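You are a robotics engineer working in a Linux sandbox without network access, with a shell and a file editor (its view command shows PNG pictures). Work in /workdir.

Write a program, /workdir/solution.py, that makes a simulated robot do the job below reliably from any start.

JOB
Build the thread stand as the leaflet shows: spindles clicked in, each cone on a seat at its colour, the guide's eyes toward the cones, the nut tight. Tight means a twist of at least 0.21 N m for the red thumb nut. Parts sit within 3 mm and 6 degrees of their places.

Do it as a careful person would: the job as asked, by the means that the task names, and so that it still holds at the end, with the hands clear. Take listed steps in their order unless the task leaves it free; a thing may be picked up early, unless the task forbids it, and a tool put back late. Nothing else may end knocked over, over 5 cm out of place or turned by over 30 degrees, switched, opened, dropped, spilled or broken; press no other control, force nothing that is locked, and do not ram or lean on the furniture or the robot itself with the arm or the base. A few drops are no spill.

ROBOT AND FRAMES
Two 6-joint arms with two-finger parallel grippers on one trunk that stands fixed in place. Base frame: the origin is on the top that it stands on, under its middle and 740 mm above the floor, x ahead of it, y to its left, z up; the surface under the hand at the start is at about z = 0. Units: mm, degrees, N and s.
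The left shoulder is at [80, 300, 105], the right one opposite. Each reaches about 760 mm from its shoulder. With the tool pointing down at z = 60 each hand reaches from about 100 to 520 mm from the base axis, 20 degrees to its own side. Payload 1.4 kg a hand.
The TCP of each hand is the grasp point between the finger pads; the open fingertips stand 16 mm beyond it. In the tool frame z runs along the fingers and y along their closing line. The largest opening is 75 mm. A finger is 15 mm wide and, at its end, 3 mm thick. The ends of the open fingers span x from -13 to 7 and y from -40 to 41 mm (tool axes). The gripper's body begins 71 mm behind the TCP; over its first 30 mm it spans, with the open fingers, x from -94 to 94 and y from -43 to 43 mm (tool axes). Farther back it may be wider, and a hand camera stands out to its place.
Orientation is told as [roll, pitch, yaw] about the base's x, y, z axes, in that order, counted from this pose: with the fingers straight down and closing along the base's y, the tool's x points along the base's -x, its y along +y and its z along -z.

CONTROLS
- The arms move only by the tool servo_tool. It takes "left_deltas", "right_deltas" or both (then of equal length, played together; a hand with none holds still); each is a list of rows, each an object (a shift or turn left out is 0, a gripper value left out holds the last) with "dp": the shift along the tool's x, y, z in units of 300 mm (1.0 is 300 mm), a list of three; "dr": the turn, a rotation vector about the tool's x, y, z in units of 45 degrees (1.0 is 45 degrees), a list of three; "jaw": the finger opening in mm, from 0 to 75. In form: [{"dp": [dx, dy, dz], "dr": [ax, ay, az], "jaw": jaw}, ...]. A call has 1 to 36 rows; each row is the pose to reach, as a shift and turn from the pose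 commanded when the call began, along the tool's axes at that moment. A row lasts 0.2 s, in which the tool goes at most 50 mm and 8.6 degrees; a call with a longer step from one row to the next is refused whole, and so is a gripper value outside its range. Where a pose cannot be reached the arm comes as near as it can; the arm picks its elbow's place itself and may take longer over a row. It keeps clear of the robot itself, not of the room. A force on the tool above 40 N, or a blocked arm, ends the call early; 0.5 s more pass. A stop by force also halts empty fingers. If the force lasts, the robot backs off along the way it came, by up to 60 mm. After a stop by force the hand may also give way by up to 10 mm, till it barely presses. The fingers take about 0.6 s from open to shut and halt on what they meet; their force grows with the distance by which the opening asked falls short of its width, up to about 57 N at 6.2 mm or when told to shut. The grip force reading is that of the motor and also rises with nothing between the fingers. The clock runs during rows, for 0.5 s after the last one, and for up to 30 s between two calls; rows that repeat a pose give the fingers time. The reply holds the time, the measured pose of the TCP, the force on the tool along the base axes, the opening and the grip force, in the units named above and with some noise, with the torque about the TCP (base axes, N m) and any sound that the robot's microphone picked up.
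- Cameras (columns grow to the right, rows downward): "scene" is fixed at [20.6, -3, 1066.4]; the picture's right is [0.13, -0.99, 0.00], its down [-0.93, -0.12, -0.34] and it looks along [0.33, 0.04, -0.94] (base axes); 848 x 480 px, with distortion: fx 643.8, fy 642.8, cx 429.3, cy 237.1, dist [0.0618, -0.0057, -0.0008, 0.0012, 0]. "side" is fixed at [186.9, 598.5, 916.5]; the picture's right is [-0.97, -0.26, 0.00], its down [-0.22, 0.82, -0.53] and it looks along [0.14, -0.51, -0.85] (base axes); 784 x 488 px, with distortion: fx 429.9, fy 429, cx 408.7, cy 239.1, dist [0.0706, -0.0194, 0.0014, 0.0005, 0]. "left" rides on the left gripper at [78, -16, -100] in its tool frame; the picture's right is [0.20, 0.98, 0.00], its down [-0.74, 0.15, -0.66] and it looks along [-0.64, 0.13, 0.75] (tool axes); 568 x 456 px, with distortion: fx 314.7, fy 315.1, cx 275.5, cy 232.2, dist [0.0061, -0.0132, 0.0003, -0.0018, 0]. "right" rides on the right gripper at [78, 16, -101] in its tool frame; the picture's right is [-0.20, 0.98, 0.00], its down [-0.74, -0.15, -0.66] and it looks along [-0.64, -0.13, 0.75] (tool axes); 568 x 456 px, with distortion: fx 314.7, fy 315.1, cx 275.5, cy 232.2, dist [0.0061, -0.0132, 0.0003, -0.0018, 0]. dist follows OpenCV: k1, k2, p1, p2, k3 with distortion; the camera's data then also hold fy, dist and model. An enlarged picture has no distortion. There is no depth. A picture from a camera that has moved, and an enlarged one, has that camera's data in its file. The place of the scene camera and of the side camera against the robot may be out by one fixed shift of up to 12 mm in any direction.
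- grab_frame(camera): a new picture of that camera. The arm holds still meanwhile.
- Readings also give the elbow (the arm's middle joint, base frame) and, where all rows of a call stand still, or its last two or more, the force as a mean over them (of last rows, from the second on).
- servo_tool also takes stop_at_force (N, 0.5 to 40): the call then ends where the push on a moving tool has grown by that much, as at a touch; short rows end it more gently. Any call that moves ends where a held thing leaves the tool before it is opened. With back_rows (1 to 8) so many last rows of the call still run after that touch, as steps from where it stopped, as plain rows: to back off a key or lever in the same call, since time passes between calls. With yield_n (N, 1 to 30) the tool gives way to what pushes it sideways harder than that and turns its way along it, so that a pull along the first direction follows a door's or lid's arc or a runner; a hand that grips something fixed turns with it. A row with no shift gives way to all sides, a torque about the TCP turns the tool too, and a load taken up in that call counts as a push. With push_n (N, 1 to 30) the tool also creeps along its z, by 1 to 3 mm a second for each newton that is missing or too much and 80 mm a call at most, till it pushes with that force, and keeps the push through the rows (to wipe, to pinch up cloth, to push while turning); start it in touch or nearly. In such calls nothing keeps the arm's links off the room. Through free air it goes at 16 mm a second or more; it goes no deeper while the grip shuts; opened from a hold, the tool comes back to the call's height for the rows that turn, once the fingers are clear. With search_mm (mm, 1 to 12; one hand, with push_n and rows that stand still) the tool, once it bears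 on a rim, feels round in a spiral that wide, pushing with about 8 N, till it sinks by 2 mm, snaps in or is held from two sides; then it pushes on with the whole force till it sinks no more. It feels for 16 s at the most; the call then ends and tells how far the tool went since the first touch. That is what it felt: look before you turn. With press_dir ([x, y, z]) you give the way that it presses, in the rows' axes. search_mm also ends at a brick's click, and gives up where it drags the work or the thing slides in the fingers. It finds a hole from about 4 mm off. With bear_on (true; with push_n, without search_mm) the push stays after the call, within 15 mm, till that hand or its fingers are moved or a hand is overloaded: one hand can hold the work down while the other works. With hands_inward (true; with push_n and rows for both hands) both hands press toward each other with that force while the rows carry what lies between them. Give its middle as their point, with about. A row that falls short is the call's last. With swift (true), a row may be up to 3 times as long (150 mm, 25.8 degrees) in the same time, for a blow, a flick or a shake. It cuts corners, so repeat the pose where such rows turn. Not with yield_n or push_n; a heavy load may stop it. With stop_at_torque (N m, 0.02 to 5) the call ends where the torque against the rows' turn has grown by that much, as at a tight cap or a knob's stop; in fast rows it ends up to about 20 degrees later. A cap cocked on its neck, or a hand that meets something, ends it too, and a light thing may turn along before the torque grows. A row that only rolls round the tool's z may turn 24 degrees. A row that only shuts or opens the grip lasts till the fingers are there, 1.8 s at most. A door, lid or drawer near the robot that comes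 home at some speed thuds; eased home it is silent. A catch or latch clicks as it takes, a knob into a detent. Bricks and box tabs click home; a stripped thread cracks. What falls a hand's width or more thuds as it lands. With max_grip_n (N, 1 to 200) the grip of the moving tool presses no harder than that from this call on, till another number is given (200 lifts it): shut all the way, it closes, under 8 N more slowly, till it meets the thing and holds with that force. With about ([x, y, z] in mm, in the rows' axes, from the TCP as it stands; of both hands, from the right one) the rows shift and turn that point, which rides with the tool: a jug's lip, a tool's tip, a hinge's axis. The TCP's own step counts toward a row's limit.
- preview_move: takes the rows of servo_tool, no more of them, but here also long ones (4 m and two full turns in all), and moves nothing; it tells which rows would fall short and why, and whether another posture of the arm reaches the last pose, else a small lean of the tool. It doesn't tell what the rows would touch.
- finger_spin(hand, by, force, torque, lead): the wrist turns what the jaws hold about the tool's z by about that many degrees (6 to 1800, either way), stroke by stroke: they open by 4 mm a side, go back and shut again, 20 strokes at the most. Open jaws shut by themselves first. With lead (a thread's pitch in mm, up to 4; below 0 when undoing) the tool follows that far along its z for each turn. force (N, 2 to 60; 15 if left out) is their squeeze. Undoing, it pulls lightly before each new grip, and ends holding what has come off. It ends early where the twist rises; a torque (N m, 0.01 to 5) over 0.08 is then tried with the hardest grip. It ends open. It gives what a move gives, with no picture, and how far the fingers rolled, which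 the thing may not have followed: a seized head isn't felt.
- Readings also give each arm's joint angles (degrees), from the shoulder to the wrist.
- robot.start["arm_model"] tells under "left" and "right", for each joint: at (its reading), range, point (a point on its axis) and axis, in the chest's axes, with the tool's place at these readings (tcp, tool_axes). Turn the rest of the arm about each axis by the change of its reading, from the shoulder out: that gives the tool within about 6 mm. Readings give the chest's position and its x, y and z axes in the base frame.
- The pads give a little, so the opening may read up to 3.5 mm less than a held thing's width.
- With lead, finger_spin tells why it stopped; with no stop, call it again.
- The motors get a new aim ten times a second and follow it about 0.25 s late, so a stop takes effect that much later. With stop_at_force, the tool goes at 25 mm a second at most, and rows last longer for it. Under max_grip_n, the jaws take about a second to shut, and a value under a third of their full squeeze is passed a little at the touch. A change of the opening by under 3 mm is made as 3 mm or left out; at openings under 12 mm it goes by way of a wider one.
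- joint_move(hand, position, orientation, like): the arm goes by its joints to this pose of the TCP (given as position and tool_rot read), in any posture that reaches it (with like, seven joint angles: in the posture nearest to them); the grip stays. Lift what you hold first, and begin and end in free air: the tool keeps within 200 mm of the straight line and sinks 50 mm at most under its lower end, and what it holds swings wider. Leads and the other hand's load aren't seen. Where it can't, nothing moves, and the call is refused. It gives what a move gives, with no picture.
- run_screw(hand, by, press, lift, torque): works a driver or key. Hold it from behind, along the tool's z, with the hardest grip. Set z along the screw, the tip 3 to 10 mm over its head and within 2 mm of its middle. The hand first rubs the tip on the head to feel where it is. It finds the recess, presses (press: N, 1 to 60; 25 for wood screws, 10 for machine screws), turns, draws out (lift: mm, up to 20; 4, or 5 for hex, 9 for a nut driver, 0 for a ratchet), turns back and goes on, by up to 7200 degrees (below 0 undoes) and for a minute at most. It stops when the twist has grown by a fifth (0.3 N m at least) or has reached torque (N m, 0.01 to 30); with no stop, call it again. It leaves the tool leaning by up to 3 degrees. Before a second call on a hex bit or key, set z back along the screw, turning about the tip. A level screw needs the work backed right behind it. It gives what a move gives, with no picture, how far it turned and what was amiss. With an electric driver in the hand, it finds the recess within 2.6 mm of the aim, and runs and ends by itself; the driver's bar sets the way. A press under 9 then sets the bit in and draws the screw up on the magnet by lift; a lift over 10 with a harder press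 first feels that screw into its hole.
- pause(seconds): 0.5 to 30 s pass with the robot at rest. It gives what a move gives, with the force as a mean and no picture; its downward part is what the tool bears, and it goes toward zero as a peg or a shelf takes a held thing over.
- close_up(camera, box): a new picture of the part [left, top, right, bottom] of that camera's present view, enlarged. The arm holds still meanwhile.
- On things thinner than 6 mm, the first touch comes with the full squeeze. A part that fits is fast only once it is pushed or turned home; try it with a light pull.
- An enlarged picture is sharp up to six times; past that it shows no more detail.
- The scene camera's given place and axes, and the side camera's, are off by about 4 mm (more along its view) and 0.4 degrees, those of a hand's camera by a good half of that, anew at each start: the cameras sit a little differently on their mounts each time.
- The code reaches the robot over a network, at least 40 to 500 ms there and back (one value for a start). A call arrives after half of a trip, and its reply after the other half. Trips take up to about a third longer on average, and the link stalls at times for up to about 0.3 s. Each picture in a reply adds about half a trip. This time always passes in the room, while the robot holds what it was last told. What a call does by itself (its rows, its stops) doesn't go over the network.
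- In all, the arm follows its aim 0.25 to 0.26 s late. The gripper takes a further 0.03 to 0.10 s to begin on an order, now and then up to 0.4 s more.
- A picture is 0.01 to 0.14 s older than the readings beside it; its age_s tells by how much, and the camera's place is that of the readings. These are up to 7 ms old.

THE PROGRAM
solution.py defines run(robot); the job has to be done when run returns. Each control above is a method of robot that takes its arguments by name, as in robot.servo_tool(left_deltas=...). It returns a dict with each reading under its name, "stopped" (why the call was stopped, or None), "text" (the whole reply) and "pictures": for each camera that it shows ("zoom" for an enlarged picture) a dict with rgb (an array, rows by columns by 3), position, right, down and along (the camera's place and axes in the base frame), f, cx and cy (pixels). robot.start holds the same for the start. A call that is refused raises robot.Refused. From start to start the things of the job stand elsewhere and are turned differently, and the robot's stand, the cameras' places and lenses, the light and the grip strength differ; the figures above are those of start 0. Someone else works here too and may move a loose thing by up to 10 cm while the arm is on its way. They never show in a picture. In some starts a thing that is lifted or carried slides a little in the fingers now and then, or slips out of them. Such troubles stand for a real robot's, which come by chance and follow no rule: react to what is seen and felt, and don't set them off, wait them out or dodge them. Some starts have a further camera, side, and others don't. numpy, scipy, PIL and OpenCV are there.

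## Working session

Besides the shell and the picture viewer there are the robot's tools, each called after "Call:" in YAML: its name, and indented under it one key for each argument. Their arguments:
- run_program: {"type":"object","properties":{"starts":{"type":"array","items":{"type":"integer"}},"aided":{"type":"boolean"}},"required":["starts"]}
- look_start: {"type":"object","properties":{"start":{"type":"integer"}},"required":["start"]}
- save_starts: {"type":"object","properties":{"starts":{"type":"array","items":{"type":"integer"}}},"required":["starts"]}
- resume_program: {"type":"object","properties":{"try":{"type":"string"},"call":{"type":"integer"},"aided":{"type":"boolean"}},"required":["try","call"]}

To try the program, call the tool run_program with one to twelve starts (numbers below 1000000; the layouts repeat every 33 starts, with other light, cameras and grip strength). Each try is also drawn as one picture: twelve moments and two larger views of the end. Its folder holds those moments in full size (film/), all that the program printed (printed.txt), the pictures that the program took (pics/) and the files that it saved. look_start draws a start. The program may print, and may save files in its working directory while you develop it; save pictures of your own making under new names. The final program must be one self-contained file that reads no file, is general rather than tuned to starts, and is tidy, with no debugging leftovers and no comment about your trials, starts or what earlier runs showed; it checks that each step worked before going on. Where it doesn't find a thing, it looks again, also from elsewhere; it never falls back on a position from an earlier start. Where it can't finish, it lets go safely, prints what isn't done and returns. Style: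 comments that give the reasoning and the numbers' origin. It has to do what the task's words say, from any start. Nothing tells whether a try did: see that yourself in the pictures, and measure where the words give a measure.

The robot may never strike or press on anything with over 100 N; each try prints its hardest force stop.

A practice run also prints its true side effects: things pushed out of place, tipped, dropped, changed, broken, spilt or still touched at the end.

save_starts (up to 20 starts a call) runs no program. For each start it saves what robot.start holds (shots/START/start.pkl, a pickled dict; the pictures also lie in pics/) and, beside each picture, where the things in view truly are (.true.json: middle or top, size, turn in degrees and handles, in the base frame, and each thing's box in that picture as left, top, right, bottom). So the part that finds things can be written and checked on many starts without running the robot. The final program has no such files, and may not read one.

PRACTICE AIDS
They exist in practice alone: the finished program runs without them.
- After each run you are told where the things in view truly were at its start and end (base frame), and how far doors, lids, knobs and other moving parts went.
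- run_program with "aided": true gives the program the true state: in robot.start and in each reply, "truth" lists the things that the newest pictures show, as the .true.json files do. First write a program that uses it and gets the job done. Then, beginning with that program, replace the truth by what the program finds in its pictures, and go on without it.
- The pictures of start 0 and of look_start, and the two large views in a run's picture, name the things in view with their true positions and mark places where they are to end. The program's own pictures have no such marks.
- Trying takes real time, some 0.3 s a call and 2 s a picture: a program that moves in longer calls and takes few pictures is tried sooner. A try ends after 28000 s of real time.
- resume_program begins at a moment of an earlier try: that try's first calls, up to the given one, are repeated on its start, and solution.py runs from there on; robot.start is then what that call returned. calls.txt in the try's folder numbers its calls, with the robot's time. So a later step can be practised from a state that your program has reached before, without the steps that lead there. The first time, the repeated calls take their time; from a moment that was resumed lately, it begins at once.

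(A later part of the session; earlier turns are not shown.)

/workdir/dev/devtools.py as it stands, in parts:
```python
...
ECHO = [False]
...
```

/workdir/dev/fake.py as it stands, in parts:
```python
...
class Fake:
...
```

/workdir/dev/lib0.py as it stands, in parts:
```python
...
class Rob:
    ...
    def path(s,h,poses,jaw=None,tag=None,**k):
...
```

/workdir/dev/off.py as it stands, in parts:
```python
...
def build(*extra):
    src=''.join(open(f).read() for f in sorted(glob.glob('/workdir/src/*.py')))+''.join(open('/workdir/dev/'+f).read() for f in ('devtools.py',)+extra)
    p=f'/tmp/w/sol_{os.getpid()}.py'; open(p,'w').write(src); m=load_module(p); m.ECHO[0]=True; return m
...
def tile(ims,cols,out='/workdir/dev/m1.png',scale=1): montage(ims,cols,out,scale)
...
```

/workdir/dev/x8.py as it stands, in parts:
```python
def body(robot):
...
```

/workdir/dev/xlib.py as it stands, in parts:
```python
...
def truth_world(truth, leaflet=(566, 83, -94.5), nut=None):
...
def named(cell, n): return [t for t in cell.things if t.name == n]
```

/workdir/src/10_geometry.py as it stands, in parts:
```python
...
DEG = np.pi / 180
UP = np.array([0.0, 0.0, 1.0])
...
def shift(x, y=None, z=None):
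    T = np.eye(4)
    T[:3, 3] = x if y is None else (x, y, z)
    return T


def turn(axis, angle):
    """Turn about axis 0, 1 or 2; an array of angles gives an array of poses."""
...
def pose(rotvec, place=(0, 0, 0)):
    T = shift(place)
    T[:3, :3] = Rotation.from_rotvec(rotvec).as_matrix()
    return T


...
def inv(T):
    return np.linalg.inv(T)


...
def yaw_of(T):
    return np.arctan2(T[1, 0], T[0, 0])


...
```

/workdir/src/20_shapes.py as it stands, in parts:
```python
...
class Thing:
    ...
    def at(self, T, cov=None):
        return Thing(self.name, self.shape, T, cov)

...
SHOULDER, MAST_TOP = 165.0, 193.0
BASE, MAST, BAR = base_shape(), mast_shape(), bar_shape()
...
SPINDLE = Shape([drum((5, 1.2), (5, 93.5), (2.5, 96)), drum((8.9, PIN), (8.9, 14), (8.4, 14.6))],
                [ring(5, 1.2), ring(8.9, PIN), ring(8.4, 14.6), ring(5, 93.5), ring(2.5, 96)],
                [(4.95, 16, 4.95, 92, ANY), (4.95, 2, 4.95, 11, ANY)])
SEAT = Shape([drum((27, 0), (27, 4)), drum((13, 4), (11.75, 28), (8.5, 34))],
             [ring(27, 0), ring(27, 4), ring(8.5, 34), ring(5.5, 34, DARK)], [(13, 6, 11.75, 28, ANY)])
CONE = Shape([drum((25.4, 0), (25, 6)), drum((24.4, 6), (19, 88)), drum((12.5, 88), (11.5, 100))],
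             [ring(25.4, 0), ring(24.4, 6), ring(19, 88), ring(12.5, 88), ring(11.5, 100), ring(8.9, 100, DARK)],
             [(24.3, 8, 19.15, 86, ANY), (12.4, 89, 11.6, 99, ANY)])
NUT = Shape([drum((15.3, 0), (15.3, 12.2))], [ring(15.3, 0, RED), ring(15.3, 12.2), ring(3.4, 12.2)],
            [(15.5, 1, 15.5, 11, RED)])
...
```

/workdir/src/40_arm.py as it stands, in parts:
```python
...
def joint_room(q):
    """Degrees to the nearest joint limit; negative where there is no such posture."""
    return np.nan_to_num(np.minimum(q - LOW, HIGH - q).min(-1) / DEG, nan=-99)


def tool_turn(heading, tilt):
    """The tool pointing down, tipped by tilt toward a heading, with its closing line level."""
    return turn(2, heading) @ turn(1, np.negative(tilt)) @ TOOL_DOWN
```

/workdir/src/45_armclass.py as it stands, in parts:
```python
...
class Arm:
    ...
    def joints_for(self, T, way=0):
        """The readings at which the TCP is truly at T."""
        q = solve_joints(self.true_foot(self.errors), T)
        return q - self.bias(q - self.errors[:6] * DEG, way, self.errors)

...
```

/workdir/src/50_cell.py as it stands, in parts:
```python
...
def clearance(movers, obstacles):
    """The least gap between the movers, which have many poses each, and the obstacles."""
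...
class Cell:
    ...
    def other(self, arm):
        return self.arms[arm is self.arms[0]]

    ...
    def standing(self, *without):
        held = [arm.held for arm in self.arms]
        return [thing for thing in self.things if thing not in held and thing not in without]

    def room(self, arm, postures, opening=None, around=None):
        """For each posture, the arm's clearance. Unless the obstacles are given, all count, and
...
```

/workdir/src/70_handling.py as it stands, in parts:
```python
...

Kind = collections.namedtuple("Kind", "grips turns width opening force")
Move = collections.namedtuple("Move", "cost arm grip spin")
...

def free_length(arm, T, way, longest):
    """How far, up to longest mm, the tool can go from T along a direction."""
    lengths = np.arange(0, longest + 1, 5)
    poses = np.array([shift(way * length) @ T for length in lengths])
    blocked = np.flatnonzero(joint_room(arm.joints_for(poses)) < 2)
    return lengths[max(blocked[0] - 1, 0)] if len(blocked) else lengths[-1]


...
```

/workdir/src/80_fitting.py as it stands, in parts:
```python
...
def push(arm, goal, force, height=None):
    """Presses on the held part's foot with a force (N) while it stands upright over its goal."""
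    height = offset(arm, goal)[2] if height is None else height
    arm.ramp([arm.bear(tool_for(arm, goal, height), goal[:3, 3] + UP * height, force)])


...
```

```bash
cd /workdir; for f in devtools.py xlib.py x3.py x6.py x8.py dry.sh fakepatch.py fake.py off.py ov.py census.py build.py tf.py; do echo "#### $f"; cat dev/$f; done
```

```text
#### devtools.py


# ---- development only ----
import os, pickle, time, traceback
np.set_printoptions(precision=2, suppress=True, linewidth=200)
class Spy:
    def __init__(s, robot):
        s.r = robot; s.start = robot.start; s.Refused = robot.Refused; s.log = []; s.n = 0; s.clock = 0
    def __getattr__(s, name):
        def f(**k):
            t = time.time()
            try: r = getattr(s.r, name)(**k)
            except s.Refused as e:
                s.log.append(dict(name=name, args=k, refused=str(e))); raise
            s.n += 1; s.clock = r.get('clock', s.clock)
            lite = dict(r); lite['pictures'] = {c: {a: b for a, b in p.items() if a != 'rgb'} for c, p in r.get('pictures', {}).items()}
            s.log.append(dict(name=name, args=k, reply=lite, n=s.n, dt=time.time() - t))
            for l in r['text'].split('\n'):
                if l and name not in ('close_up', 'grab_frame') and not l.startswith(('clock', 'left_', 'right_', 'chest', 'left joints', 'right joints', 'truth')): say('   |', l[:200])
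            return r
        return f
SPY = None; NOTE_N = [0]; LINES = []; DRAW = [True]
def say(*a):
    LINES.append(f'[{SPY.n if SPY else 0}] ' + ' '.join(str(x) for x in a))
    if ECHO[0]: print(LINES[-1])
ECHO = [False]
def overlay(view, things, others=()):
    im = np.ascontiguousarray(np.clip(view.image, 0, 255).astype(np.uint8)[..., ::-1])
    for t in things:
        pts, px, nr, col = view.outline(t, [*things, *others])
        if not len(pts): continue
        sc = view.scale(pts.mean(0)); off = view.find_edges(px, nr, col, 1.5 + 0.15 * sc)
        for p, o in zip(px, off):
            cv2.circle(im, (int(round(p[0] * 8)), int(round(p[1] * 8))), 8, (0, 255, 0) if abs(o) < 0.8 + 0.15 * sc else (0, 0, 255), -1, cv2.LINE_AA, 3)
    return im
def note(*a):
    out = []; views = things = None
    for x in a:
        if isinstance(x, list) and x and isinstance(x[0], View): views = x
        elif isinstance(x, list) and x and isinstance(x[0], Thing):
            things = x; out += [f'<{t.name} {t.T[:3, 3].round(1)} lean {lean_of(t.T) / DEG:.1f} yaw {yaw_of(t.T) / DEG:.1f} sup {getattr(t, "support", -1):.2f}/{getattr(t, "seen", -1)}>' for t in x]
        elif isinstance(x, np.ndarray) and x.shape == (6,) and np.abs(x[:3]).max() < 0.5: out.append(f'rot{(x[:3] / DEG).round(2)} mm{x[3:].round(2)}')
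        elif isinstance(x, (float, np.floating)): out.append(f'{x:.2f}')
        else: out.append(x)
    if views and things and DRAW[0]:
        NOTE_N[0] += 1; os.makedirs('ov', exist_ok=True)
        ims = [overlay(v, things, CELL[0].things if CELL[0] and False else ()) for v in views]; H = max(i.shape[0] for i in ims)
        name = f'ov_{NOTE_N[0]:03d}.jpg'
        cv2.imwrite(name, np.hstack([np.pad(i, ((0, H - i.shape[0]), (0, 2), (0, 0))) for i in ims]), [1, 85]); out.append(name)
    say(*out)
CELL = [None]
def truth_things(start):
    return start.get('truth', [])
def dev_run(robot, body):
    global SPY
    SPY = Spy(robot); t0 = time.time(); c0 = time.process_time()
    try: body(SPY)
    except Exception:
        say(traceback.format_exc()); print(traceback.format_exc()[-900:])
    finally:
        start = dict(robot.start)
        pickle.dump(dict(start=start, log=SPY.log), open('log.pkl', 'wb'))
        open('notes.txt', 'w').write('\n'.join(LINES) + '\n')
        print(f'calls {SPY.n} clock {SPY.clock:.0f} real {time.time() - t0:.0f} cpu {time.process_time() - c0:.0f}')
#### xlib.py
def from_truth(t):
    shape = {'thread stand base': BASE, 'grey cone seat': SEAT, 'square mast': MAST, 'thread guide bar': BAR, 'steel spindle': SPINDLE}.get(t['name'], CONE if 'cone' in t['name'] else NUT)
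    name = {BASE: 'base', SEAT: 'seat', MAST: 'mast', BAR: 'bar', SPINDLE: 'spindle', NUT: 'nut'}.get(shape, t['name'].split()[0] + ' cone')
    T = level(*t['centre'][:2], t['foot_top_z'][0], t['yaw'] * DEG)
    if shape is BAR: T = T @ shift(0, 12.7, 0)
    return Thing(name, shape, T)
def truth_world(truth, leaflet=(566, 83, -94.5), nut=None):
    things = [from_truth(t) for t in truth if 'spindle' not in t['name']]
    things.sort(key=lambda t: t.name != 'base')
    mast = [t for t in things if t.name == 'mast'][0]; x, y = mast.T[:2, 3]
    things += [Thing('spindle', SPINDLE, level(x, y + 42 * k, 9)) for k in range(5, 0, -1)]
    things.append(Thing('rack', RACK, level(x, y + 105, 0, -90 * DEG)))
    things.append(Thing('leaflet', LEAFLET, level(*leaflet[:2], 0, leaflet[2] * DEG)))
    if nut and not [t for t in things if t.name == 'nut']: things.append(Thing('nut', NUT, level(*nut)))
    return things
def save_state(cell, name):
    st = dict(n=SPY.n, things=[(t.name, t.T) for t in cell.things], arms=[dict(errors=a.errors, aim=a.aim, way=a.way, mount=a.mount, in_hand=a.in_hand, held=cell.things.index(a.held) if a.held else None) for a in cell.arms])
    pickle.dump(st, open(f'state_{name}.pkl', 'wb')); say('state', name)
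    pickle.dump(dict(errors=[a.errors for a in cell.arms]), open('cal.pkl', 'wb'))
def shape_named(n): return CONE if 'cone' in n else dict(base=BASE, seat=SEAT, mast=MAST, bar=BAR, spindle=SPINDLE, nut=NUT, rack=RACK, rest=REST, leaflet=LEAFLET)[n]
def load_state(robot, run, name, first='010_start0'):
    st = pickle.load(open(f'/workdir/runs/{run}/state_{name}.pkl', 'rb')); first = pickle.load(open(f'/workdir/runs/{first}/log.pkl', 'rb'))['start']
    now = robot.start; robot.start = first; cell = CELL[0] = Cell(robot); cell.reply = now; cell.unknown = []
    cell.things = [Thing(n, shape_named(n), T) for n, T in st['things']]
    for a, s in zip(cell.arms, st['arms']):
        a.q = solve_joints(a.foot, a.read_pose()); h = s.pop('held'); s.pop('load', 0); a.__dict__.update(s); a.held = None if h is None else cell.things[h]
    return cell
def named(cell, n): return [t for t in cell.things if t.name == n]
#### x3.py
def body(robot):
    if type(robot.r).__name__ == "Fake": cell = CELL[0] = Cell(robot); cell.things = truth_world(robot.start['truth'], nut=(468, -50, 0)); rise_from_start(cell); cell.unknown = []
    else:
        cell = CELL[0] = Cell(robot); things = truth_world(robot.start['truth'], nut=(468, -50, 0)); base = things[0]; true = base.T; cell.things = [base]
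        rise_from_start(cell); DRAW[0] = False
        sightings = {arm: [] for arm in cell.arms}
        calibrate(cell, base, sightings, true, 4, (280, 450), (30, 88))
        cell.unknown = []; cell.things = things
        calibrate(cell, base, sightings, true, 5, (180, 330), (25, 88)); DRAW[0] = True
        save_state(cell, 'cal')
    base = cell.things[0]
    part = named(cell, 'spindle')[0]; goal = base.T @ shift(*HOLES[0], 3)
    move = plan(cell, part, goal, 40); note('plan', move.cost, move.arm.name, move.arm.joints_for(part.T @ move.grip) / DEG, move.arm.joints_for(goal @ move.seat @ move.grip) / DEG)
    pick(cell, part, move); arm = move.arm
    cell.travel(arm, arm.joints_for(shift(0, 0, 35) @ goal @ move.seat @ inv(arm.in_hand)))
    point = apply(goal, (0, 0, 15))
    eyes = [arm] + watch(cell, arm, point, [base])
    save_state(cell, 'hover')
    for eye in eyes: cell.view(eye); cell.view(eye, part.T[:3, 3] + 10 * UP, 40)
    target = base.at(base.T); sight_work(cell, arm, eyes, target, point + 35 * UP, 130, True)
def run(robot): dev_run(robot, body)
#### x6.py
def body(robot):
    if type(robot.r).__name__ == "Fake": cell = CELL[0] = Cell(robot); cell.things = truth_world(robot.start['truth'], nut=(468, -50, 0)); rise_from_start(cell); cell.unknown = []
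    else: cell = load_state(robot, '014_start0', 'seats')
    base = cell.things[0]
    for t in named(cell, 'seat')[:2]: t.T = shift(0, 0, 3) @ t.T
    def do(part, site):
        move = plan(cell, part, site.target.T @ site.pose, site.depth + 20); note('PLAN', part.name, move.cost, move.arm.name, move.arm.joints_for(part.T @ move.grip) / DEG)
        cell.park(cell.other(move.arm)); install(cell, part, site, move)
    for c, h in zip(('teal', 'pink'), HOLES): do(named(cell, c + ' cone')[0], Site(base, shift(*h, 25), 77.5))
    save_state(cell, 'cones')
    do(named(cell, 'mast')[0], Site(base, shift(*SOCKET, 6), 34))
    save_state(cell, 'mast')
def run(robot): dev_run(robot, body)
#### x8.py
def body(robot):
    if type(robot.r).__name__ == "Fake":
        cell = CELL[0] = Cell(robot); cell.things = truth_world(robot.start['truth'], nut=(468, -50, 0)); rise_from_start(cell); cell.unknown = []
        named(cell, 'mast')[0].T = cell.things[0].T @ shift(*SOCKET, 6.5)
    else: cell = load_state(robot, '016_start0', 'mast')
    base = cell.things[0]; mast = named(cell, 'mast')[0]; bar = named(cell, 'bar')[0]; nut = named(cell, 'nut')[0]
    bar.T = level(502.5, 251, 14.5, -90 * DEG); nut.T = level(462, -39.5); mast.T = base.T @ shift(*SOCKET, 6.5)
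    def do(part, site):
        move = plan(cell, part, site.target.T @ site.pose, site.depth + 20); note('PLAN', part.name, move.cost, move.arm.name, move.arm.joints_for(part.T @ move.grip) / DEG, move.arm.joints_for(site.target.T @ site.pose @ move.spin @ move.grip) / DEG)
        cell.park(cell.other(move.arm)); install(cell, part, site, move)
    do(bar, Site(mast, shift(0, 0, SHOULDER), MAST_TOP - SHOULDER))
    save_state(cell, 'bar')
    site = Site(mast, shift(0, 0, SHOULDER + 12), 16)
    move = plan(cell, nut, mast.T @ site.pose, 36); arm = move.arm; note('PLAN', move.cost, arm.name, arm.joints_for(mast.T @ site.pose @ move.spin @ move.grip) / DEG)
    cell.park(cell.other(arm)); site = site._replace(pose=site.pose @ move.spin); pick(cell, nut, move)
    goal = site.target.T @ site.pose
    cell.travel(arm, arm.joints_for(tool_for(arm, goal, site.depth + 20)))
    eyes = [arm] + watch(cell, arm, goal[:3, 3] + UP * site.depth)
    goal = line_up(cell, eyes, site, (110, 70), 0.5)
    for a in np.arange(-120, 121, 15):
        q = arm.joints_for(np.array([tool_for(arm, goal @ turn(2, a * DEG), h) for h in (0, 18)])); note('PLAN', a, joint_room(q).min(), q[1] / DEG)
    pickle.dump(goal, open('goal.pkl', 'wb')); save_state(cell, 'nut')
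def run(robot): dev_run(robot, body)
#### dry.sh
#!/bin/bash
# dry.sh xN.py [start]
cd /workdir; python3 dev/build.py dev/xlib.py dev/$1; cd /tmp/w
python3 /workdir/dev/tf.py ${2:-0} "exec(open('/workdir/dev/fakepatch.py').read())" > dry.txt 2>&1
grep -E "PLAN|calls" dry.txt | cut -c1-160; grep -A30 -m1 Traceback dry.txt | grep -vE '^\s+(\^|~)' | head -24 | cut -c1-200
#### fakepatch.py
def _insp(cell,arm,part,reach): pass
m.inspect=_insp
_j=m.Arm.jaws
def jaws(s,opening,rows=4,**k):
    _j(s,opening if opening>0 or 'max_grip_n' not in k else W[0],rows)
W=[10]; m.Arm.jaws=jaws
_p=m.take_hold
def take_hold(cell,arm,part,G): W[0]=m.KINDS[part.shape].width; _p(cell,arm,part,G)
m.take_hold=take_hold
_sw=m.sight_work
def sight_work(cell,eyes,target,point,width,search):
    keep=eyes[0].in_hand; _sw(cell,eyes,target,point,width,search); eyes[0].in_hand=keep; eyes[0].update(); return target
m.sight_work=sight_work
_c=m.click_home
def click_home(arm,goal):
    arm.cell.robot.r.state['text']='heard: snap'; _c(arm,goal); arm.cell.robot.r.state['text']=''
m.click_home=click_home
#### fake.py
"""A kinematic stand-in for the robot, to catch slips of the pen before a real run; and a replay of logged runs."""
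import sys,pickle,json,glob,os,numpy as np,cv2,importlib.util
from scipy.spatial.transform import Rotation as Ro
def load_module(path='/workdir/solution.py'):
    sp=importlib.util.spec_from_file_location('sol',path); m=importlib.util.module_from_spec(sp); sys.modules['sol']=m; sp.loader.exec_module(m); return m
class Refused(Exception): pass
class End(BaseException): pass
class Replay:
    Refused=Refused
    def __init__(s,run,strict=True):
        s.dir=f'/workdir/runs/{run}'; d=pickle.load(open(s.dir+'/log.pkl','rb')); s.start=d['start']; s.log=d['log']; s.i=0; s.stop=None
        fs=sorted((f for f in glob.glob(s.dir+'/pics/*.png') if '/000_' not in f),key=lambda f:int(os.path.basename(f).split('_')[0])); s.files=dict(zip([e['n'] for e in s.log if e.get('reply',{}).get('pictures')],fs))
    def __getattr__(s,name):
        def f(**k):
            if s.i>=len(s.log): raise End('log over')
            e=s.log[s.i]
            if s.stop and e.get('n',0)>=s.stop: raise End('stop')
            s.i+=1
            if e['name']!=name: raise End(f'diverged at {s.i}: {name} vs {e["name"]}')
            if 'refused' in e: raise Refused(e['refused'])
            return s.reply(e)
        return f
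    def reply(s,e):
        r=dict(e['reply']); r['pictures']={}
        for c,p in e['reply']['pictures'].items():
            r['pictures'][c]=dict(p,rgb=cv2.imread(s.files[e['n']])[...,::-1].copy())
        return r
class Fake:
    Refused=Refused
    def __init__(s,n,m):
        s.start=pickle.load(open(f'/workdir/shots/{n}/start.pkl','rb')); s.m=m; T={}
        for f in glob.glob(f'/workdir/shots/{n}/pics/*.true.json'):
            for t in json.load(open(f))['things']: T[(t['name'],tuple(t['centre']))]=t
        s.start['truth']=list(T.values()); s.state={k:v for k,v in s.start.items() if k not in('pictures',)}; s.state['text']=''; s.state['pictures']={}
    def get(s,h): return s.m.pose(Ro.from_euler('xyz',s.state[h+'_tool_rot'],degrees=True).as_rotvec(),s.state[h+'_position'])@s.m.TOOL_DOWN
    def put(s,h,T):
        q=np.degrees(s.m.solve_joints(s.m.shift(*s.start['arm_model'][h]['point'][0][:2],0),T)); q[[0,4,5]]*=1 if h=='right' else -1
        s.state[h+'_joint angles']=[q[0],q[1],0,q[2],q[3],q[4]+90,q[5]]; s.state[h+'_position']=T[:3,3].tolist(); s.state[h+'_tool_rot']=Ro.from_matrix((T@s.m.TOOL_DOWN)[:3,:3]).as_euler('xyz',degrees=True).tolist()
    def joint_move(s,hand,position,orientation,**k):
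        s.state[hand+'_position']=position; s.state[hand+'_tool_rot']=orientation; s.put(hand,s.get(hand)); return dict(s.state)
    def servo_tool(s,**k):
        for h in('left','right'):
            if h+'_deltas' in k:
                T0=s.get(h); prev=np.eye(4)
                for r in k[h+'_deltas']:
                    T=s.m.pose(np.array(r['dr'])*np.pi/4,np.array(r['dp'])*300); w=s.m.twist_between(prev,T); prev=T
                    if np.linalg.norm(w[3:])>50 or np.degrees(np.linalg.norm(w[:3]))>8.6: raise Refused(f'long row {np.linalg.norm(w[3:])} {np.degrees(np.linalg.norm(w[:3]))}')
                    if 'jaw' in r: s.state[h+'_gripper_width']=r['jaw']
                s.put(h,T0@T); s.state['clock']+=0.2*len(k[h+'_deltas'])+.5
        return dict(s.state)
    def pause(s,**k): return dict(s.state)
    def grab_frame(s,camera): return dict(s.state,pictures={camera:s.start['pictures'][camera]})
    def close_up(s,camera,box): return dict(text='',pictures={'zoom':s.start['pictures'][camera]})
#### off.py
import sys; sys.path.insert(0,'/workdir/dev')
from fake import *
from montage import montage
np.set_printoptions(precision=2,suppress=True,linewidth=170)
def build(*extra):
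    src=''.join(open(f).read() for f in sorted(glob.glob('/workdir/src/*.py')))+''.join(open('/workdir/dev/'+f).read() for f in ('devtools.py',)+extra)
    p=f'/tmp/w/sol_{os.getpid()}.py'; open(p,'w').write(src); m=load_module(p); m.ECHO[0]=True; return m
def run_views(m,run,errors=None,only=None):
    """all pictures of a run as Views with calibrated cameras: {n:(view,eye,q,way)}"""
    R=Replay(run); c=m.Cell(R); c.unknown=[]
    if errors is None: errors=pickle.load(open(R.dir+'/cal.pkl','rb'))['errors']
    for a,e in zip(c.arms,errors): a.errors=e
    out={}
    for e in R.log:
        if 'refused' in e: continue
        if 'left_position' in e['reply']:
            c.reply=e['reply']; [a.update() for a in c.arms]
        if e['reply']['pictures'] and (only is None or e['n'] in only):
            name=e['args']['camera']; eye={'left':c.arms[0],'right':c.arms[1]}.get(name,name)
            T=eye.tcp()@eye.lens_mount() if name in('left','right') else c.places[name]
            v=m.View(list(R.reply(e)['pictures'].values())[0],m.Thing(name,None,T),c.blockers(eye)); v.tcps=[a.tcp() for a in c.arms]; v.reply=c.reply
            v.rgb=list(R.reply(e)['pictures'].values())[0]['rgb']; out[e['n']]=v
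    return c,out
def plane(v,O,ex,ey,xs,ys,s,step=None,gain=1):
    """picture of the plane O + x ex + y ey, with a mm grid"""
    x=np.arange(xs[0],xs[1],1/s); y=np.arange(ys[1],ys[0],-1/s); X,Y=np.meshgrid(x,y)
    P=np.array(O,float)+X[...,None]*np.array(ex)+Y[...,None]*np.array(ey); px=v.project(P).astype(np.float32)
    im=cv2.remap(np.ascontiguousarray(v.rgb[...,::-1]),px[...,0],px[...,1],cv2.INTER_CUBIC)
    if gain!=1: im=(255*(im/255.)**gain).astype(np.uint8)
    if step:
        g=im.copy()
        for a in np.arange(np.ceil(xs[0]/step)*step,xs[1],step): u=int(round((a-xs[0])*s)); cv2.line(g,(u,0),(u,len(y)),(255,255,0),1)
        for a in np.arange(np.ceil(ys[0]/step)*step,ys[1],step): u=int(round((ys[1]-a)*s)); cv2.line(g,(0,u),(len(x),u),(255,255,0),1)
        im=cv2.addWeighted(im,.75,g,.25,0)
        for a in np.arange(np.ceil(xs[0]/step/2)*step*2,xs[1],2*step): cv2.putText(im,f'{a:g}',(int((a-xs[0])*s)-5,10),0,.35,(0,0,255),1)
        for a in np.arange(np.ceil(ys[0]/step/2)*step*2,ys[1],2*step): cv2.putText(im,f'{a:g}',(0,int((ys[1]-a)*s)+4),0,.35,(0,0,255),1)
    return im
def tile(ims,cols,out='/workdir/dev/m1.png',scale=1): montage(ims,cols,out,scale)
def side(m,v,T,xs,zs,s,step,gain=1):
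    d=v.camera.T[:3,3]-T[:3,3]; ex=m.unit(np.cross(T[:3,2],d)); return plane(v,T[:3,3],ex,T[:3,2],xs,zs,s,step,gain)
def tune(m,make,p0,cases,reach=3,rounds=4,sd=2.):
    """cases: list of (views, T, cov). Fits shape parameters and poses together."""
    from scipy.optimize import least_squares
    p=np.array(p0,float); Ts=[c[1] for c in cases]; n=len(p)
    for r in range(rounds):
        data=[]; S=make(*p); dS=[make(*(p+1e-3*e)) for e in np.eye(n)]
        for k,(vs,T0,cov) in enumerate(cases):
            for v in vs:
                eye=m.apply(m.inv(Ts[k]),v.camera.T[:3,3]); rows=S.edges(eye); t=m.Thing('x',S,Ts[k])
                pts,px,nr,col=v.outline(t)
                if not len(pts): continue
                loc=m.apply(m.inv(Ts[k]),pts); sc=v.scale(pts.mean(0)); off=v.find_edges(px,nr,col,max(2,reach*sc*.55**r))
                G=[]
                for s2 in dS:
                    e2=s2.edges(eye)[:,:3]; i=np.linalg.norm(loc[:,None]-e2[None],axis=2).argmin(1); d=(e2[i]-loc)/1e-3; d[np.linalg.norm(d,axis=1)>20]=0; G.append(d)
                ok=np.isfinite(off); data.append((k,v,loc[ok],np.array(G)[:,ok],nr[ok],((px*nr).sum(1)+off)[ok],sc))
        def res(x):
            o=[]
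            for k,v,loc,G,nr,goal,sc in data:
                o.append(((v.project(m.apply(m.nudged(Ts[k],x[n+6*k:n+6*k+6]),loc+np.tensordot(x[:n],G,1)))*nr).sum(1)-goal)/(.3+.05*sc))
            for k,(vs,T0,cov) in enumerate(cases): o.append(np.linalg.cholesky(np.linalg.inv(cov)).T@m.twist_between(T0,m.nudged(Ts[k],x[n+6*k:n+6*k+6])))
            return np.r_[np.concatenate(o),(p+x[:n]-p0)/sd]
        s=least_squares(res,np.zeros(n+6*len(cases)),loss='soft_l1',x_scale='jac'); p=p+s.x[:n]; Ts=[m.nudged(T,s.x[n+6*k:n+6*k+6]) for k,T in enumerate(Ts)]
    print('params',p,'+-',np.sqrt(np.diag(np.linalg.pinv(s.jac.T@s.jac)))[:n]); return p,Ts
def resumed_views(m,run,first='010_start0',only=None):
    global Replay
    _R=Replay
    def R2(r):
        x=_R(r); x.start=pickle.load(open(f'/workdir/runs/{first}/log.pkl','rb'))['start']; return x
    Replay=R2
    try: return run_views(m,run,only=only)
    finally: Replay=_R
#### ov.py
import sys; sys.path.insert(0,'/workdir/dev')
import cv2,glob
from montage import montage
run=glob.glob(f'/workdir/runs/{int(sys.argv[1]):03d}_*' if sys.argv[1].isdigit() else f'/workdir/runs/{sys.argv[1]}')[0]
montage([cv2.imread(f'{run}/ov_{int(i):03d}.jpg') for i in sys.argv[4:]],int(sys.argv[2]),'/workdir/dev/m1.png',float(sys.argv[3]))
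#### census.py
import sys; sys.path.insert(0,'/workdir/dev')
from off import *
import time
m=build('xlib.py'); m.ECHO[0]=False
for n in map(int,sys.argv[1:]):
    F=Fake(n,m); c=m.Cell(F); c.unknown=[]; c.things=[t for t in m.truth_world(F.start['truth']) if t.name!='leaflet']; base=c.things[0]; t0=time.time()
    out=[f'{n:2d} base {base.T[:2,3].round()} {m.yaw_of(base.T)/m.DEG:4.0f}']
    def best(parts,goal,rise):
        b=min(((m.plan(c,p,goal,rise),i) for i,p in enumerate(parts)),key=lambda x:x[0].cost); mv,i=b
        return mv,parts[i]
    for name,z,rise in(('spindle',6.5,35),('seat',18,105)):
        left=m.named(c,name); s=name[:2]+':'
        for h in sorted(m.HOLES,key=lambda h:-m.apply(base.T,(*h,0))[1]):
            if not left: s+=' ??'; continue
            left.sort(key=lambda t:-t.T[1,3])
            goal=base.T@m.shift(*h,z); mv,p=best(left[:1],goal,rise); s+=f' {mv.arm.name[0] if mv.arm else "-"}{mv.cost:.1f}'; p.T=goal; left.remove(p)
        out.append(s)
    s='cone:'
    for h,col in zip(m.HOLES,('teal','pink','yellow','purple','black')):
        p=m.named(c,col+' cone')
        if not p: s+=' ??'; continue
        goal=base.T@m.shift(*h,22); mv,p=best(p,goal,100); s+=f' {mv.arm.name[0] if mv.arm else "-"}{mv.cost:.1f}'; p.T=goal
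    out.append(s)
    mv,p=best(m.named(c,'mast'),base.T@m.shift(*m.SOCKET,18),45); out.append(f'mast {mv.arm.name[0] if mv.arm else "-"}{mv.cost:.1f}')
    print(' | '.join(out),f'{time.time()-t0:.0f}s',flush=True)
#### build.py
import sys,glob
src=''.join(open(f).read() for f in sorted(glob.glob('/workdir/src/*.py')))
extra=''.join(open(f).read() for f in ['/workdir/dev/devtools.py']+sys.argv[1:])
open('/workdir/solution.py','w').write(src+extra)
#### tf.py
import sys; sys.path.insert(0,'/workdir/dev')
from fake import *
m=load_module(); m.ECHO[0]=True; m.DRAW[0]=False
if len(sys.argv)>2: exec(sys.argv[2])
m.run(Fake(int(sys.argv[1]),m))
```

View /workdir/start0/pics/000_scene.png

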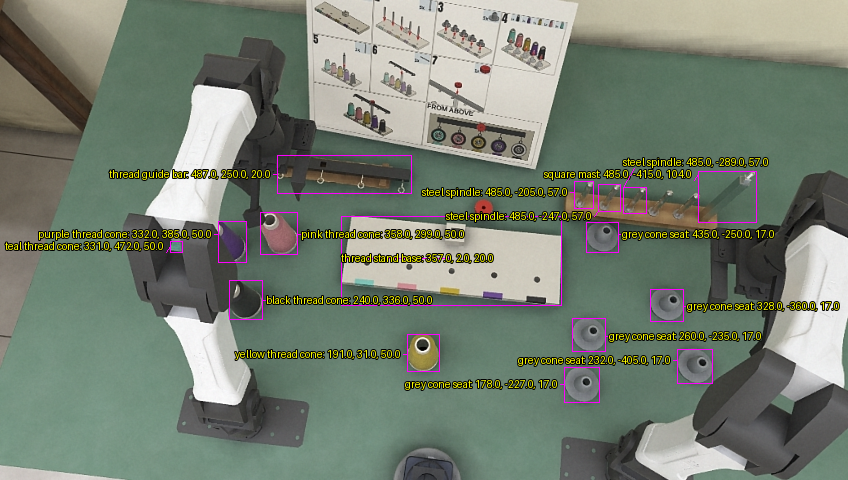

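View /workdir/start0/pics/000_side.png

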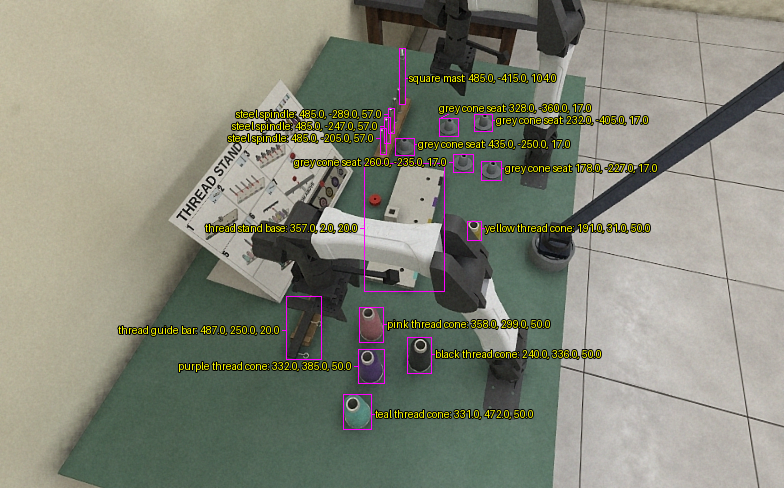

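```bash
cd /workdir; ls runs runs/016_start0 | head -80; cat dev/montage.py dev/topview.py
```

```text
runs:
003_start11
004_start11
005_start0
005_start20
005_start33
006_start0
007_start0
008_start0
008_start20
009_start0
010_start0
011_start0
012_start0
013_start0
014_start0
015_start0
016_start0

runs/016_start0:
cal.pkl
calls.txt
film
film.png
log.pkl
notes.txt
ov
ov_001.jpg
ov_002.jpg
ov_003.jpg
ov_004.jpg
ov_005.jpg
ov_006.jpg
ov_007.jpg
ov_008.jpg
ov_009.jpg
ov_010.jpg
ov_011.jpg
ov_012.jpg
ov_013.jpg
ov_014.jpg
pics
printed.txt
solution.py
state_cones.pkl
state_mast.pkl
import cv2, numpy as np, sys
def montage(files, cols, out, scale=1.0, label=True):
    ims=[]
    for f in files:
        im=cv2.imread(f) if isinstance(f,str) else f
        if scale!=1: im=cv2.resize(im,None,fx=scale,fy=scale,interpolation=cv2.INTER_AREA if scale<1 else cv2.INTER_CUBIC)
        if label and isinstance(f,str): cv2.putText(im,f[-40:],(5,15),0,0.5,(0,255,255),1)
        ims.append(im)
    h=max(i.shape[0] for i in ims); w=max(i.shape[1] for i in ims)
    rows=(len(ims)+cols-1)//cols
    M=np.zeros((rows*h,cols*w,3),np.uint8)
    for k,i in enumerate(ims):
        M[(k//cols)*h:(k//cols)*h+i.shape[0],(k%cols)*w:(k%cols)*w+i.shape[1]]=i
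    cv2.imwrite(out,M)
if __name__=='__main__':
    montage(sys.argv[4:],int(sys.argv[2]),sys.argv[1],float(sys.argv[3]))
import cv2, numpy as np, pickle, sys
sys.path.insert(0,'dev')
from montage import montage
def project(p,P):
    d=P-p['position']; z=d@p['along']; x=d@p['right']/z; y=d@p['down']/z
    k1,k2,p1,p2,k3=p.get('dist',[0]*5)
    r2=x*x+y*y; g=1+k1*r2+k2*r2*r2+k3*r2**3
    xd=x*g+2*p1*x*y+p2*(r2+2*x*x); yd=y*g+p1*(r2+2*y*y)+2*p2*x*y
    return np.stack([p['cx']+p['f']*xd,p['cy']+p.get('fy',p['f'])*yd],-1)
def top(p,z=10,s=0.5):
    xs=np.arange(700,-50,-1/s); ys=np.arange(650,-650,-1/s)
    X,Y=np.meshgrid(xs,ys,indexing='ij')
    uv=project(p,np.stack([X,Y,0*X+z],-1)).astype(np.float32)
    return cv2.remap(p['rgb'][...,::-1].copy(),uv[...,0],uv[...,1],cv2.INTER_LINEAR)
if __name__=='__main__':
    ims=[]
    for s in sys.argv[2:]:
        d=pickle.load(open(f'shots/{s}/start.pkl','rb'))
        im=top(d['pictures']['scene'],s=0.46); cv2.putText(im,s,(5,20),0,0.7,(0,0,255),2); ims.append(im)
    montage(ims,3,sys.argv[1])
```

```bash
cd /workdir; python3 - <<'EOF'
import re
p='src/70_handling.py'; s=open(p).read()
a=s.index('Kind = collections'); b=s.index('def free_length')
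s=s[:a]+'''Grip = collections.namedtuple("Grip", "cost pose width")
Kind = collections.namedtuple("Kind", "grips turns force")
Move = collections.namedtuple("Move", "cost arm grip spin")
ROUND = turn(2, np.arange(24) * 15 * DEG)
SQUARE = turn(2, np.arange(4) * np.pi / 2)
KEYED = np.eye(4)[None]
GAPE = 17  # the fingers open this much wider than the part


def upright_grip(height, tilt, pad=0.0):
    """The part's axis passes between the pads at this height, pad mm beyond the TCP."""
    return shift(0, 0, height) @ tool_turn(0, tilt * DEG) @ shift(0, 0, -pad)


def tip_grip(tilt):
    """For flat parts: the fingertips' lowest corner stays 2 mm above the part's underside."""
    return upright_grip(2 + 6 * np.cos(tilt * DEG) + 6.5 * abs(np.sin(tilt * DEG)), tilt, 9)


def bar_grips(rolls, width, depth):
    """Between the middle eye and the next one, from the sides that the rolls turn upward."""
    return [Grip(abs(t - 10) / 30, shift(x, 0, 5.8) @ turn(0, roll * DEG) @ turn(2, flip)
                 @ shift(0, 0, -depth / 2) @ tip_grip(t), width)
            for t in (10, 25, -15, 35) for x in (-34, 34) for roll in rolls for flip in (0, np.pi)]


# Grips come with a cost. The wrist cannot point the tool straight down above z = 180, so tall
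# work needs a tilt. At 10 degrees the wrist lies over the TCP, which suits a hard push. The mast
# is taken as low as the gripper's body allows, so that the camera sees its foot. Cones and seats
# are hollow, so they get a light grip. The bar goes onto the mast in a level hand.
KINDS = {
    SPINDLE: Kind([Grip(abs(t - 10) / 15, upright_grip(78, t), 10)
                   for t in (10, 20, 0, 30, 40, 50, 60)], ROUND, 60),
    SEAT: Kind([Grip(abs(t - 10) / 25, upright_grip(20, t, 6), 25)
                for t in (10, 20, 0, 30, 40, -15, -30, 55)], ROUND, 25),
    CONE: Kind([Grip(abs(t - 25) / 30, upright_grip(72, t, 4), 40)
                for t in (25, 15, 35, 45, 0, 55, -15, -30)], ROUND, 18),
    MAST: Kind([Grip(abs(t - 20) / 20, upright_grip(max(MAST_TOP - 67 / np.cos(t * DEG), 100), t, 5), 14)
                for t in (20, 10, 30, 40, 0, 50, 60)], SQUARE, 60),
    BAR: Kind(bar_grips((90, -90), 12, 20), KEYED, 60),
    NUT: Kind([Grip(abs(t - 32) / 15, tip_grip(t), 31) for t in (32, 38, 25)], ROUND, 40),
}
FLAT_BAR_GRIPS = bar_grips((0, 180), 20, 12)


def strain(q):
    """A straight wrist is the most exact, and postures near a limit leave no room to correct."""
    slack = joint_room(q).min(-1)
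    return np.where(slack > 3, ((q[..., 4] / 0.7) ** 2 + (q[..., 5] / 1.8) ** 2).mean(-1)
                    + np.maximum(10 - slack, 0) / 7, np.inf)


def stance(cell, arm, width, tools, rise, around):
    """Of several tool poses, the one that is best to come to, to leave, and to rise from by so
    many mm: its cost and its index."""
    q = arm.joints_for(np.stack([tools @ shift(0, 0, -40), tools @ shift(0, 0, -20), tools,
                                 shift(UP * rise / 2) @ tools, shift(UP * rise) @ tools], 1))
    costs, best = strain(q), (np.inf, None)
    for k in np.argsort(costs):
        if costs[k] >= best[0]:
            break
        gap = min(cell.room(arm, q[k, :3], width + GAPE, around).min(),
                  cell.room(arm, q[k, 3:], width, around).min())
        cost = costs[k] + (max(15 - gap, 0) / 6) ** 2
        if gap > 2.5 and cost < best[0]:
            best = (cost, k)
    return best


def plan(cell, part, goal, rise, start=None):
    """The best arm and grip to take the part to a goal pose that is entered from rise mm above.
    A round or square part may arrive spun about its own axis."""
    kind, around = KINDS[part.shape], cell.standing(part)
    start = part.T if start is None else start
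    best = Move(np.inf, None, None, None)
    for arm in cell.arms:
        for grip in kind.grips:
            cost, G, width = grip
            if cost < best.cost:
                pick_cost, i = stance(cell, arm, width, start @ kind.turns @ G, 30, around)
                if cost + pick_cost < best.cost:
                    place_cost, j = stance(cell, arm, width, goal @ kind.turns @ G, rise, around)
                    if cost + pick_cost + place_cost < best.cost:
                        best = Move(cost + pick_cost + place_cost, arm, grip._replace(pose=kind.turns[i] @ G),
                                    kind.turns[j] @ inv(kind.turns[i]))
    return best


def ranked_grips(cell, arm, part, T, grips, rise):
    """The grips that are possible with the part at T, as moves, the best first."""
    moves = [Move(grip.cost + stance(cell, arm, grip.width, (T @ grip.pose)[None], rise, cell.standing(part))[0],
                  arm, grip, KEYED[0]) for grip in grips]
    return sorted((move for move in moves if move.cost < np.inf), key=lambda move: move.cost)


def meeting(cell, part, give, take):
    """Where in the air one hand can pass the part to the other: the cost and the part's pose."""
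    count, around = 6000, cell.standing(part)
    poses = np.tile(np.eye(4), (count, 1, 1))
    poses[:, :3, :3] = Rotation.from_quat(cell.random.normal(size=(count, 4))).as_matrix()
    poses[:, :3, 3] = cell.random.uniform((220, -180, 200), (480, 180, 380), (count, 3))
    ways = [move.arm.joints_for(np.stack([poses @ move.grip.pose @ shift(0, 0, -back) for back in (0, 60)], 1))
            for move in (give, take)]
    # Held level, the part does not tend to swing round between the pads.
    costs = strain(ways[0]) + strain(ways[1]) + 2 * poses[:, 2, 0] ** 2
    for k in np.argsort(costs)[:25]:
        if costs[k] == np.inf:
            break
        bodies = [move.arm.body(way[k, 0], move.grip.width + GAPE) for move, way in zip((give, take), ways)]
        gaps = [cell.room(give.arm, ways[0][k], give.grip.width + GAPE, around + bodies[1]),
                cell.room(take.arm, ways[1][k], take.grip.width + GAPE, around + bodies[0]),
                clearance([part.at(poses[k:k + 1])], around + cell.fixtures + bodies[0][3:] + bodies[1][3:]) - 15]
        if np.concatenate(gaps).min() > 15:
            return costs[k], poses[k]
    return np.inf, None


def plan_hand_over(cell, bar, goal, rise):
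    """One hand lifts the bar and the other takes it over: their moves, and where they meet."""
    pairs = [pair for giver in cell.arms for pair in itertools.product(
        ranked_grips(cell, giver, bar, bar.T, FLAT_BAR_GRIPS + KINDS[BAR].grips, 40)[:8],
        ranked_grips(cell, cell.other(giver), bar, goal, KINDS[BAR].grips, rise)[:8])
             if pair[0].grip.pose[0, 3] * pair[1].grip.pose[0, 3] < 0]
    best = (np.inf, None)
    for give, take in sorted(pairs, key=lambda pair: pair[0].cost + pair[1].cost)[:30]:
        if give.cost + take.cost < best[0]:
            cost, T = meeting(cell, bar, give, take)
            if give.cost + take.cost + cost / 2 < best[0]:
                best = (give.cost + take.cost + cost / 2, (give, take, T))
    return best


'''+s[b:]
open(p,'w').write(s)
EOF
cat > dev/census2.py <<'EOF'
import sys; sys.path.insert(0,'/workdir/dev')
from off import *
import time
m=build('xlib.py'); m.ECHO[0]=False
for n in map(int,sys.argv[1:]):
    F=Fake(n,m); c=m.Cell(F); c.unknown=[]; c.things=[t for t in m.truth_world(F.start['truth'],leaflet=(560,0,-90))]; base=c.things[0]; t0=time.time()
    for h,col in zip(m.HOLES,('teal','pink','yellow','purple','black')):
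        for p in m.named(c,col+' cone'): p.T=base.T@m.shift(*h,25)
    c.things=[t for t in c.things if t.name not in('seat','spindle','leaflet')]
    mast=m.named(c,'mast')[0]; mast.T=base.T@m.shift(*m.SOCKET,6.5)
    if not m.named(c,'bar'): print(n,'no bar'); continue
    bar=m.named(c,'bar')[0]; goal=mast.T@m.shift(0,0,m.SHOULDER)
    cost,r=m.plan_hand_over(c,bar,goal,48)
    s=f'{n:2d} sock {goal[:2,3].round()} {m.yaw_of(base.T)/m.DEG:4.0f} bar {bar.T[:3,3].round()} {m.yaw_of(bar.T)/m.DEG:4.0f} cost {cost:.1f}'
    if r: s+=f' {r[0].arm.name[0]}{r[0].cost:.1f} -> {r[1].arm.name[0]}{r[1].cost:.1f} q {(r[1].arm.joints_for(goal@r[1].grip.pose)/m.DEG).round()} at {r[2][:3,3].round()}'
    print(s,f'{time.time()-t0:.0f}s',flush=True)
EOF
mkdir -p /tmp/w; python3 dev/census2.py 0 1 2 3 4 $(seq 6 32)
```

```text
 0 sock [397.   3.]  -89 bar [500. 250.  14.]  -90 cost 7.1 l1.5 -> r4.6 q [ 66.  22. 123. -57.  55. -90.] at [328.  98. 260.] 4s
 1 sock [267.  31.]  -59 bar [537. 130.   0.]  -89 cost 6.5 l1.7 -> r4.4 q [ 69. -11. 162. -62.  48.  90.] at [253. -41. 229.] 1s
 2 sock [367. -29.]   12 bar [573. 211.   0.]   -5 cost 7.2 l0.8 -> r6.0 q [ 19.   0. 152. -63. -48.  90.] at [ 374. -139.  345.] 2s
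 3 sock [ 217. -206.]   90 bar [ 405. -201.    0.]   79 cost inf 0s
 4 sock [415. -69.]  -91 bar [520.  23.   0.]   92 cost 8.8 l2.1 -> r5.6 q [ 55.  10. 141. -62.  66.  90.] at [244. -39. 227.] 3s
 6 sock [388. -83.]  -95 bar [500. 150.  14.]  -90 cost 6.8 l1.3 -> r4.7 q [ 61.  11. 139. -61.  56. -90.] at [281. -47. 206.] 3s
 7 sock [ 410. -150.]  -90 bar [505. -34.   0.]   90 cost 8.3 l2.0 -> r4.7 q [ 45.  -4. 156. -63.  55.  90.] at [249.  56. 204.] 1s
 8 sock [ 308. -266.]  178 bar [395. 324.   0.] -179 cost inf 0s
 9 sock [ 396. -173.]  -99 bar [575. -79.   0.]  -92 cost inf 0s
10 sock [243. 140.]    4 bar [498. 429.   4.]   97 cost 5.5 l1.6 -> r3.5 q [ 47.  18. 129. -59. -37.  90.] at [286.   2. 294.] 3s
11 sock [ 331. -178.]  101 bar [368. 282.   0.]    1 cost inf 1s
12 sock [ 357. -219.]  -90 bar [ 525. -107.    0.]  -92 cost 11.5 r5.3 -> l5.4 q [-73.  32. 107. -50. -38.  90.] at [ 340. -109.  255.] 2s
13 sock [ 239. -103.]  129 bar [500. 150.  14.]  -90 cost 9.0 l1.9 -> r6.0 q [ 96. -17. 166. -60.  72. -90.] at [280. -54. 234.] 1s
14 sock [ 405. -211.]  -91 bar [544. 100.   0.]  -87 cost 10.0 l1.8 -> r7.9 q [ 29. -18. 166. -59.  55.  90.] at [400. -36. 273.] 1s
15 sock [ 407. -106.]  -91 bar [462. 253.   0.]  102 cost 6.0 l0.7 -> r4.5 q [ 42.  -8. 160. -63.  53.  90.] at [231.  88. 211.] 2s
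16 sock [ 315. -116.]   99 bar [492. 183.  14.]   92 cost 4.3 l0.5 -> r2.7 q [ 71. -11. 162. -62.  52. -90.] at [260.  -3. 244.] 0s
17 sock [ 402. -212.]  -90 bar [442. 142.   0.]   89 cost 7.2 l1.4 -> r3.7 q [ 40. -12. 162. -62.  30. -90.] at [ 245. -141.  273.] 2s
18 sock [270. -81.] -179 bar [525. 345.   0.]  134 cost 5.6 l1.4 -> r3.8 q [ 11. -10. 161. -62. -55.  90.] at [449. 129. 253.] 1s
19 sock [376. -73.]  -74 bar [521. 124.   0.]   80 cost 7.6 l2.7 -> r4.3 q [ 55.  -4. 156. -63.  49.  90.] at [ 276. -141.  258.] 2s
20 sock [ 261. -169.]  178 bar [500. 100.  14.]  -90 cost inf 1s
21 sock [250.   0.]  -53 bar [505. 129.   0.]  -77 cost 10.0 l1.5 -> r8.2 q [ 76. -15. 165. -60.  64.  90.] at [ 273. -156.  205.] 1s
22 sock [ 209. -214.]   72 bar [565.  80.   0.]  -83 cost inf 0s
23 sock [404. -84.]  -96 bar [500. 200.  14.]  -90 cost 7.1 l1.4 -> r4.6 q [ 59.  13. 136. -61.  55. -90.] at [330. -29. 220.] 4s
24 sock [ 323. -201.]  -85 bar [498.  59.  14.]   94 cost inf 0s
25 sock [386.  30.]  -84 bar [532.  53.   0.]  -70 cost 6.6 l1.8 -> r4.1 q [ 63.  13. 137. -61.  47. -90.] at [351.  93. 263.] 1s
26 sock [ 249. -110.] -178 bar [529. 205.   0.]   80 cost inf 1s
27 sock [384.  23.]  -87 bar [520. 159.   4.]   89 cost 8.1 l1.8 -> r4.6 q [ 68.  23. 121. -56.  55. -90.] at [379. -65. 362.] 3s
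28 sock [ 302. -204.]  164 bar [560. -23.   0.]  -89 cost inf 0s
29 sock [251.  34.]  149 bar [507. 396.  14.]  -98 cost 3.3 l1.4 -> r1.5 q [ 48. -12. 163. -61.  -1.  90.] at [280. -54. 234.] 1s
30 sock [268.  71.]  -15 bar [378. 240.   0.]   14 cost 4.4 l1.0 -> r2.9 q [ 42.   4. 148. -63. -23.  90.] at [447.  44. 207.] 2s
31 sock [ 314. -201.]  171 bar [455. 296.   0.]   95 cost inf 3s
32 sock [206. -10.]   97 bar [482. 275.  14.]   88 cost 7.7 l0.9 -> r4.7 q [ 96. -14. 164. -61.  64. -90.] at [273. -52. 317.] 1s
```

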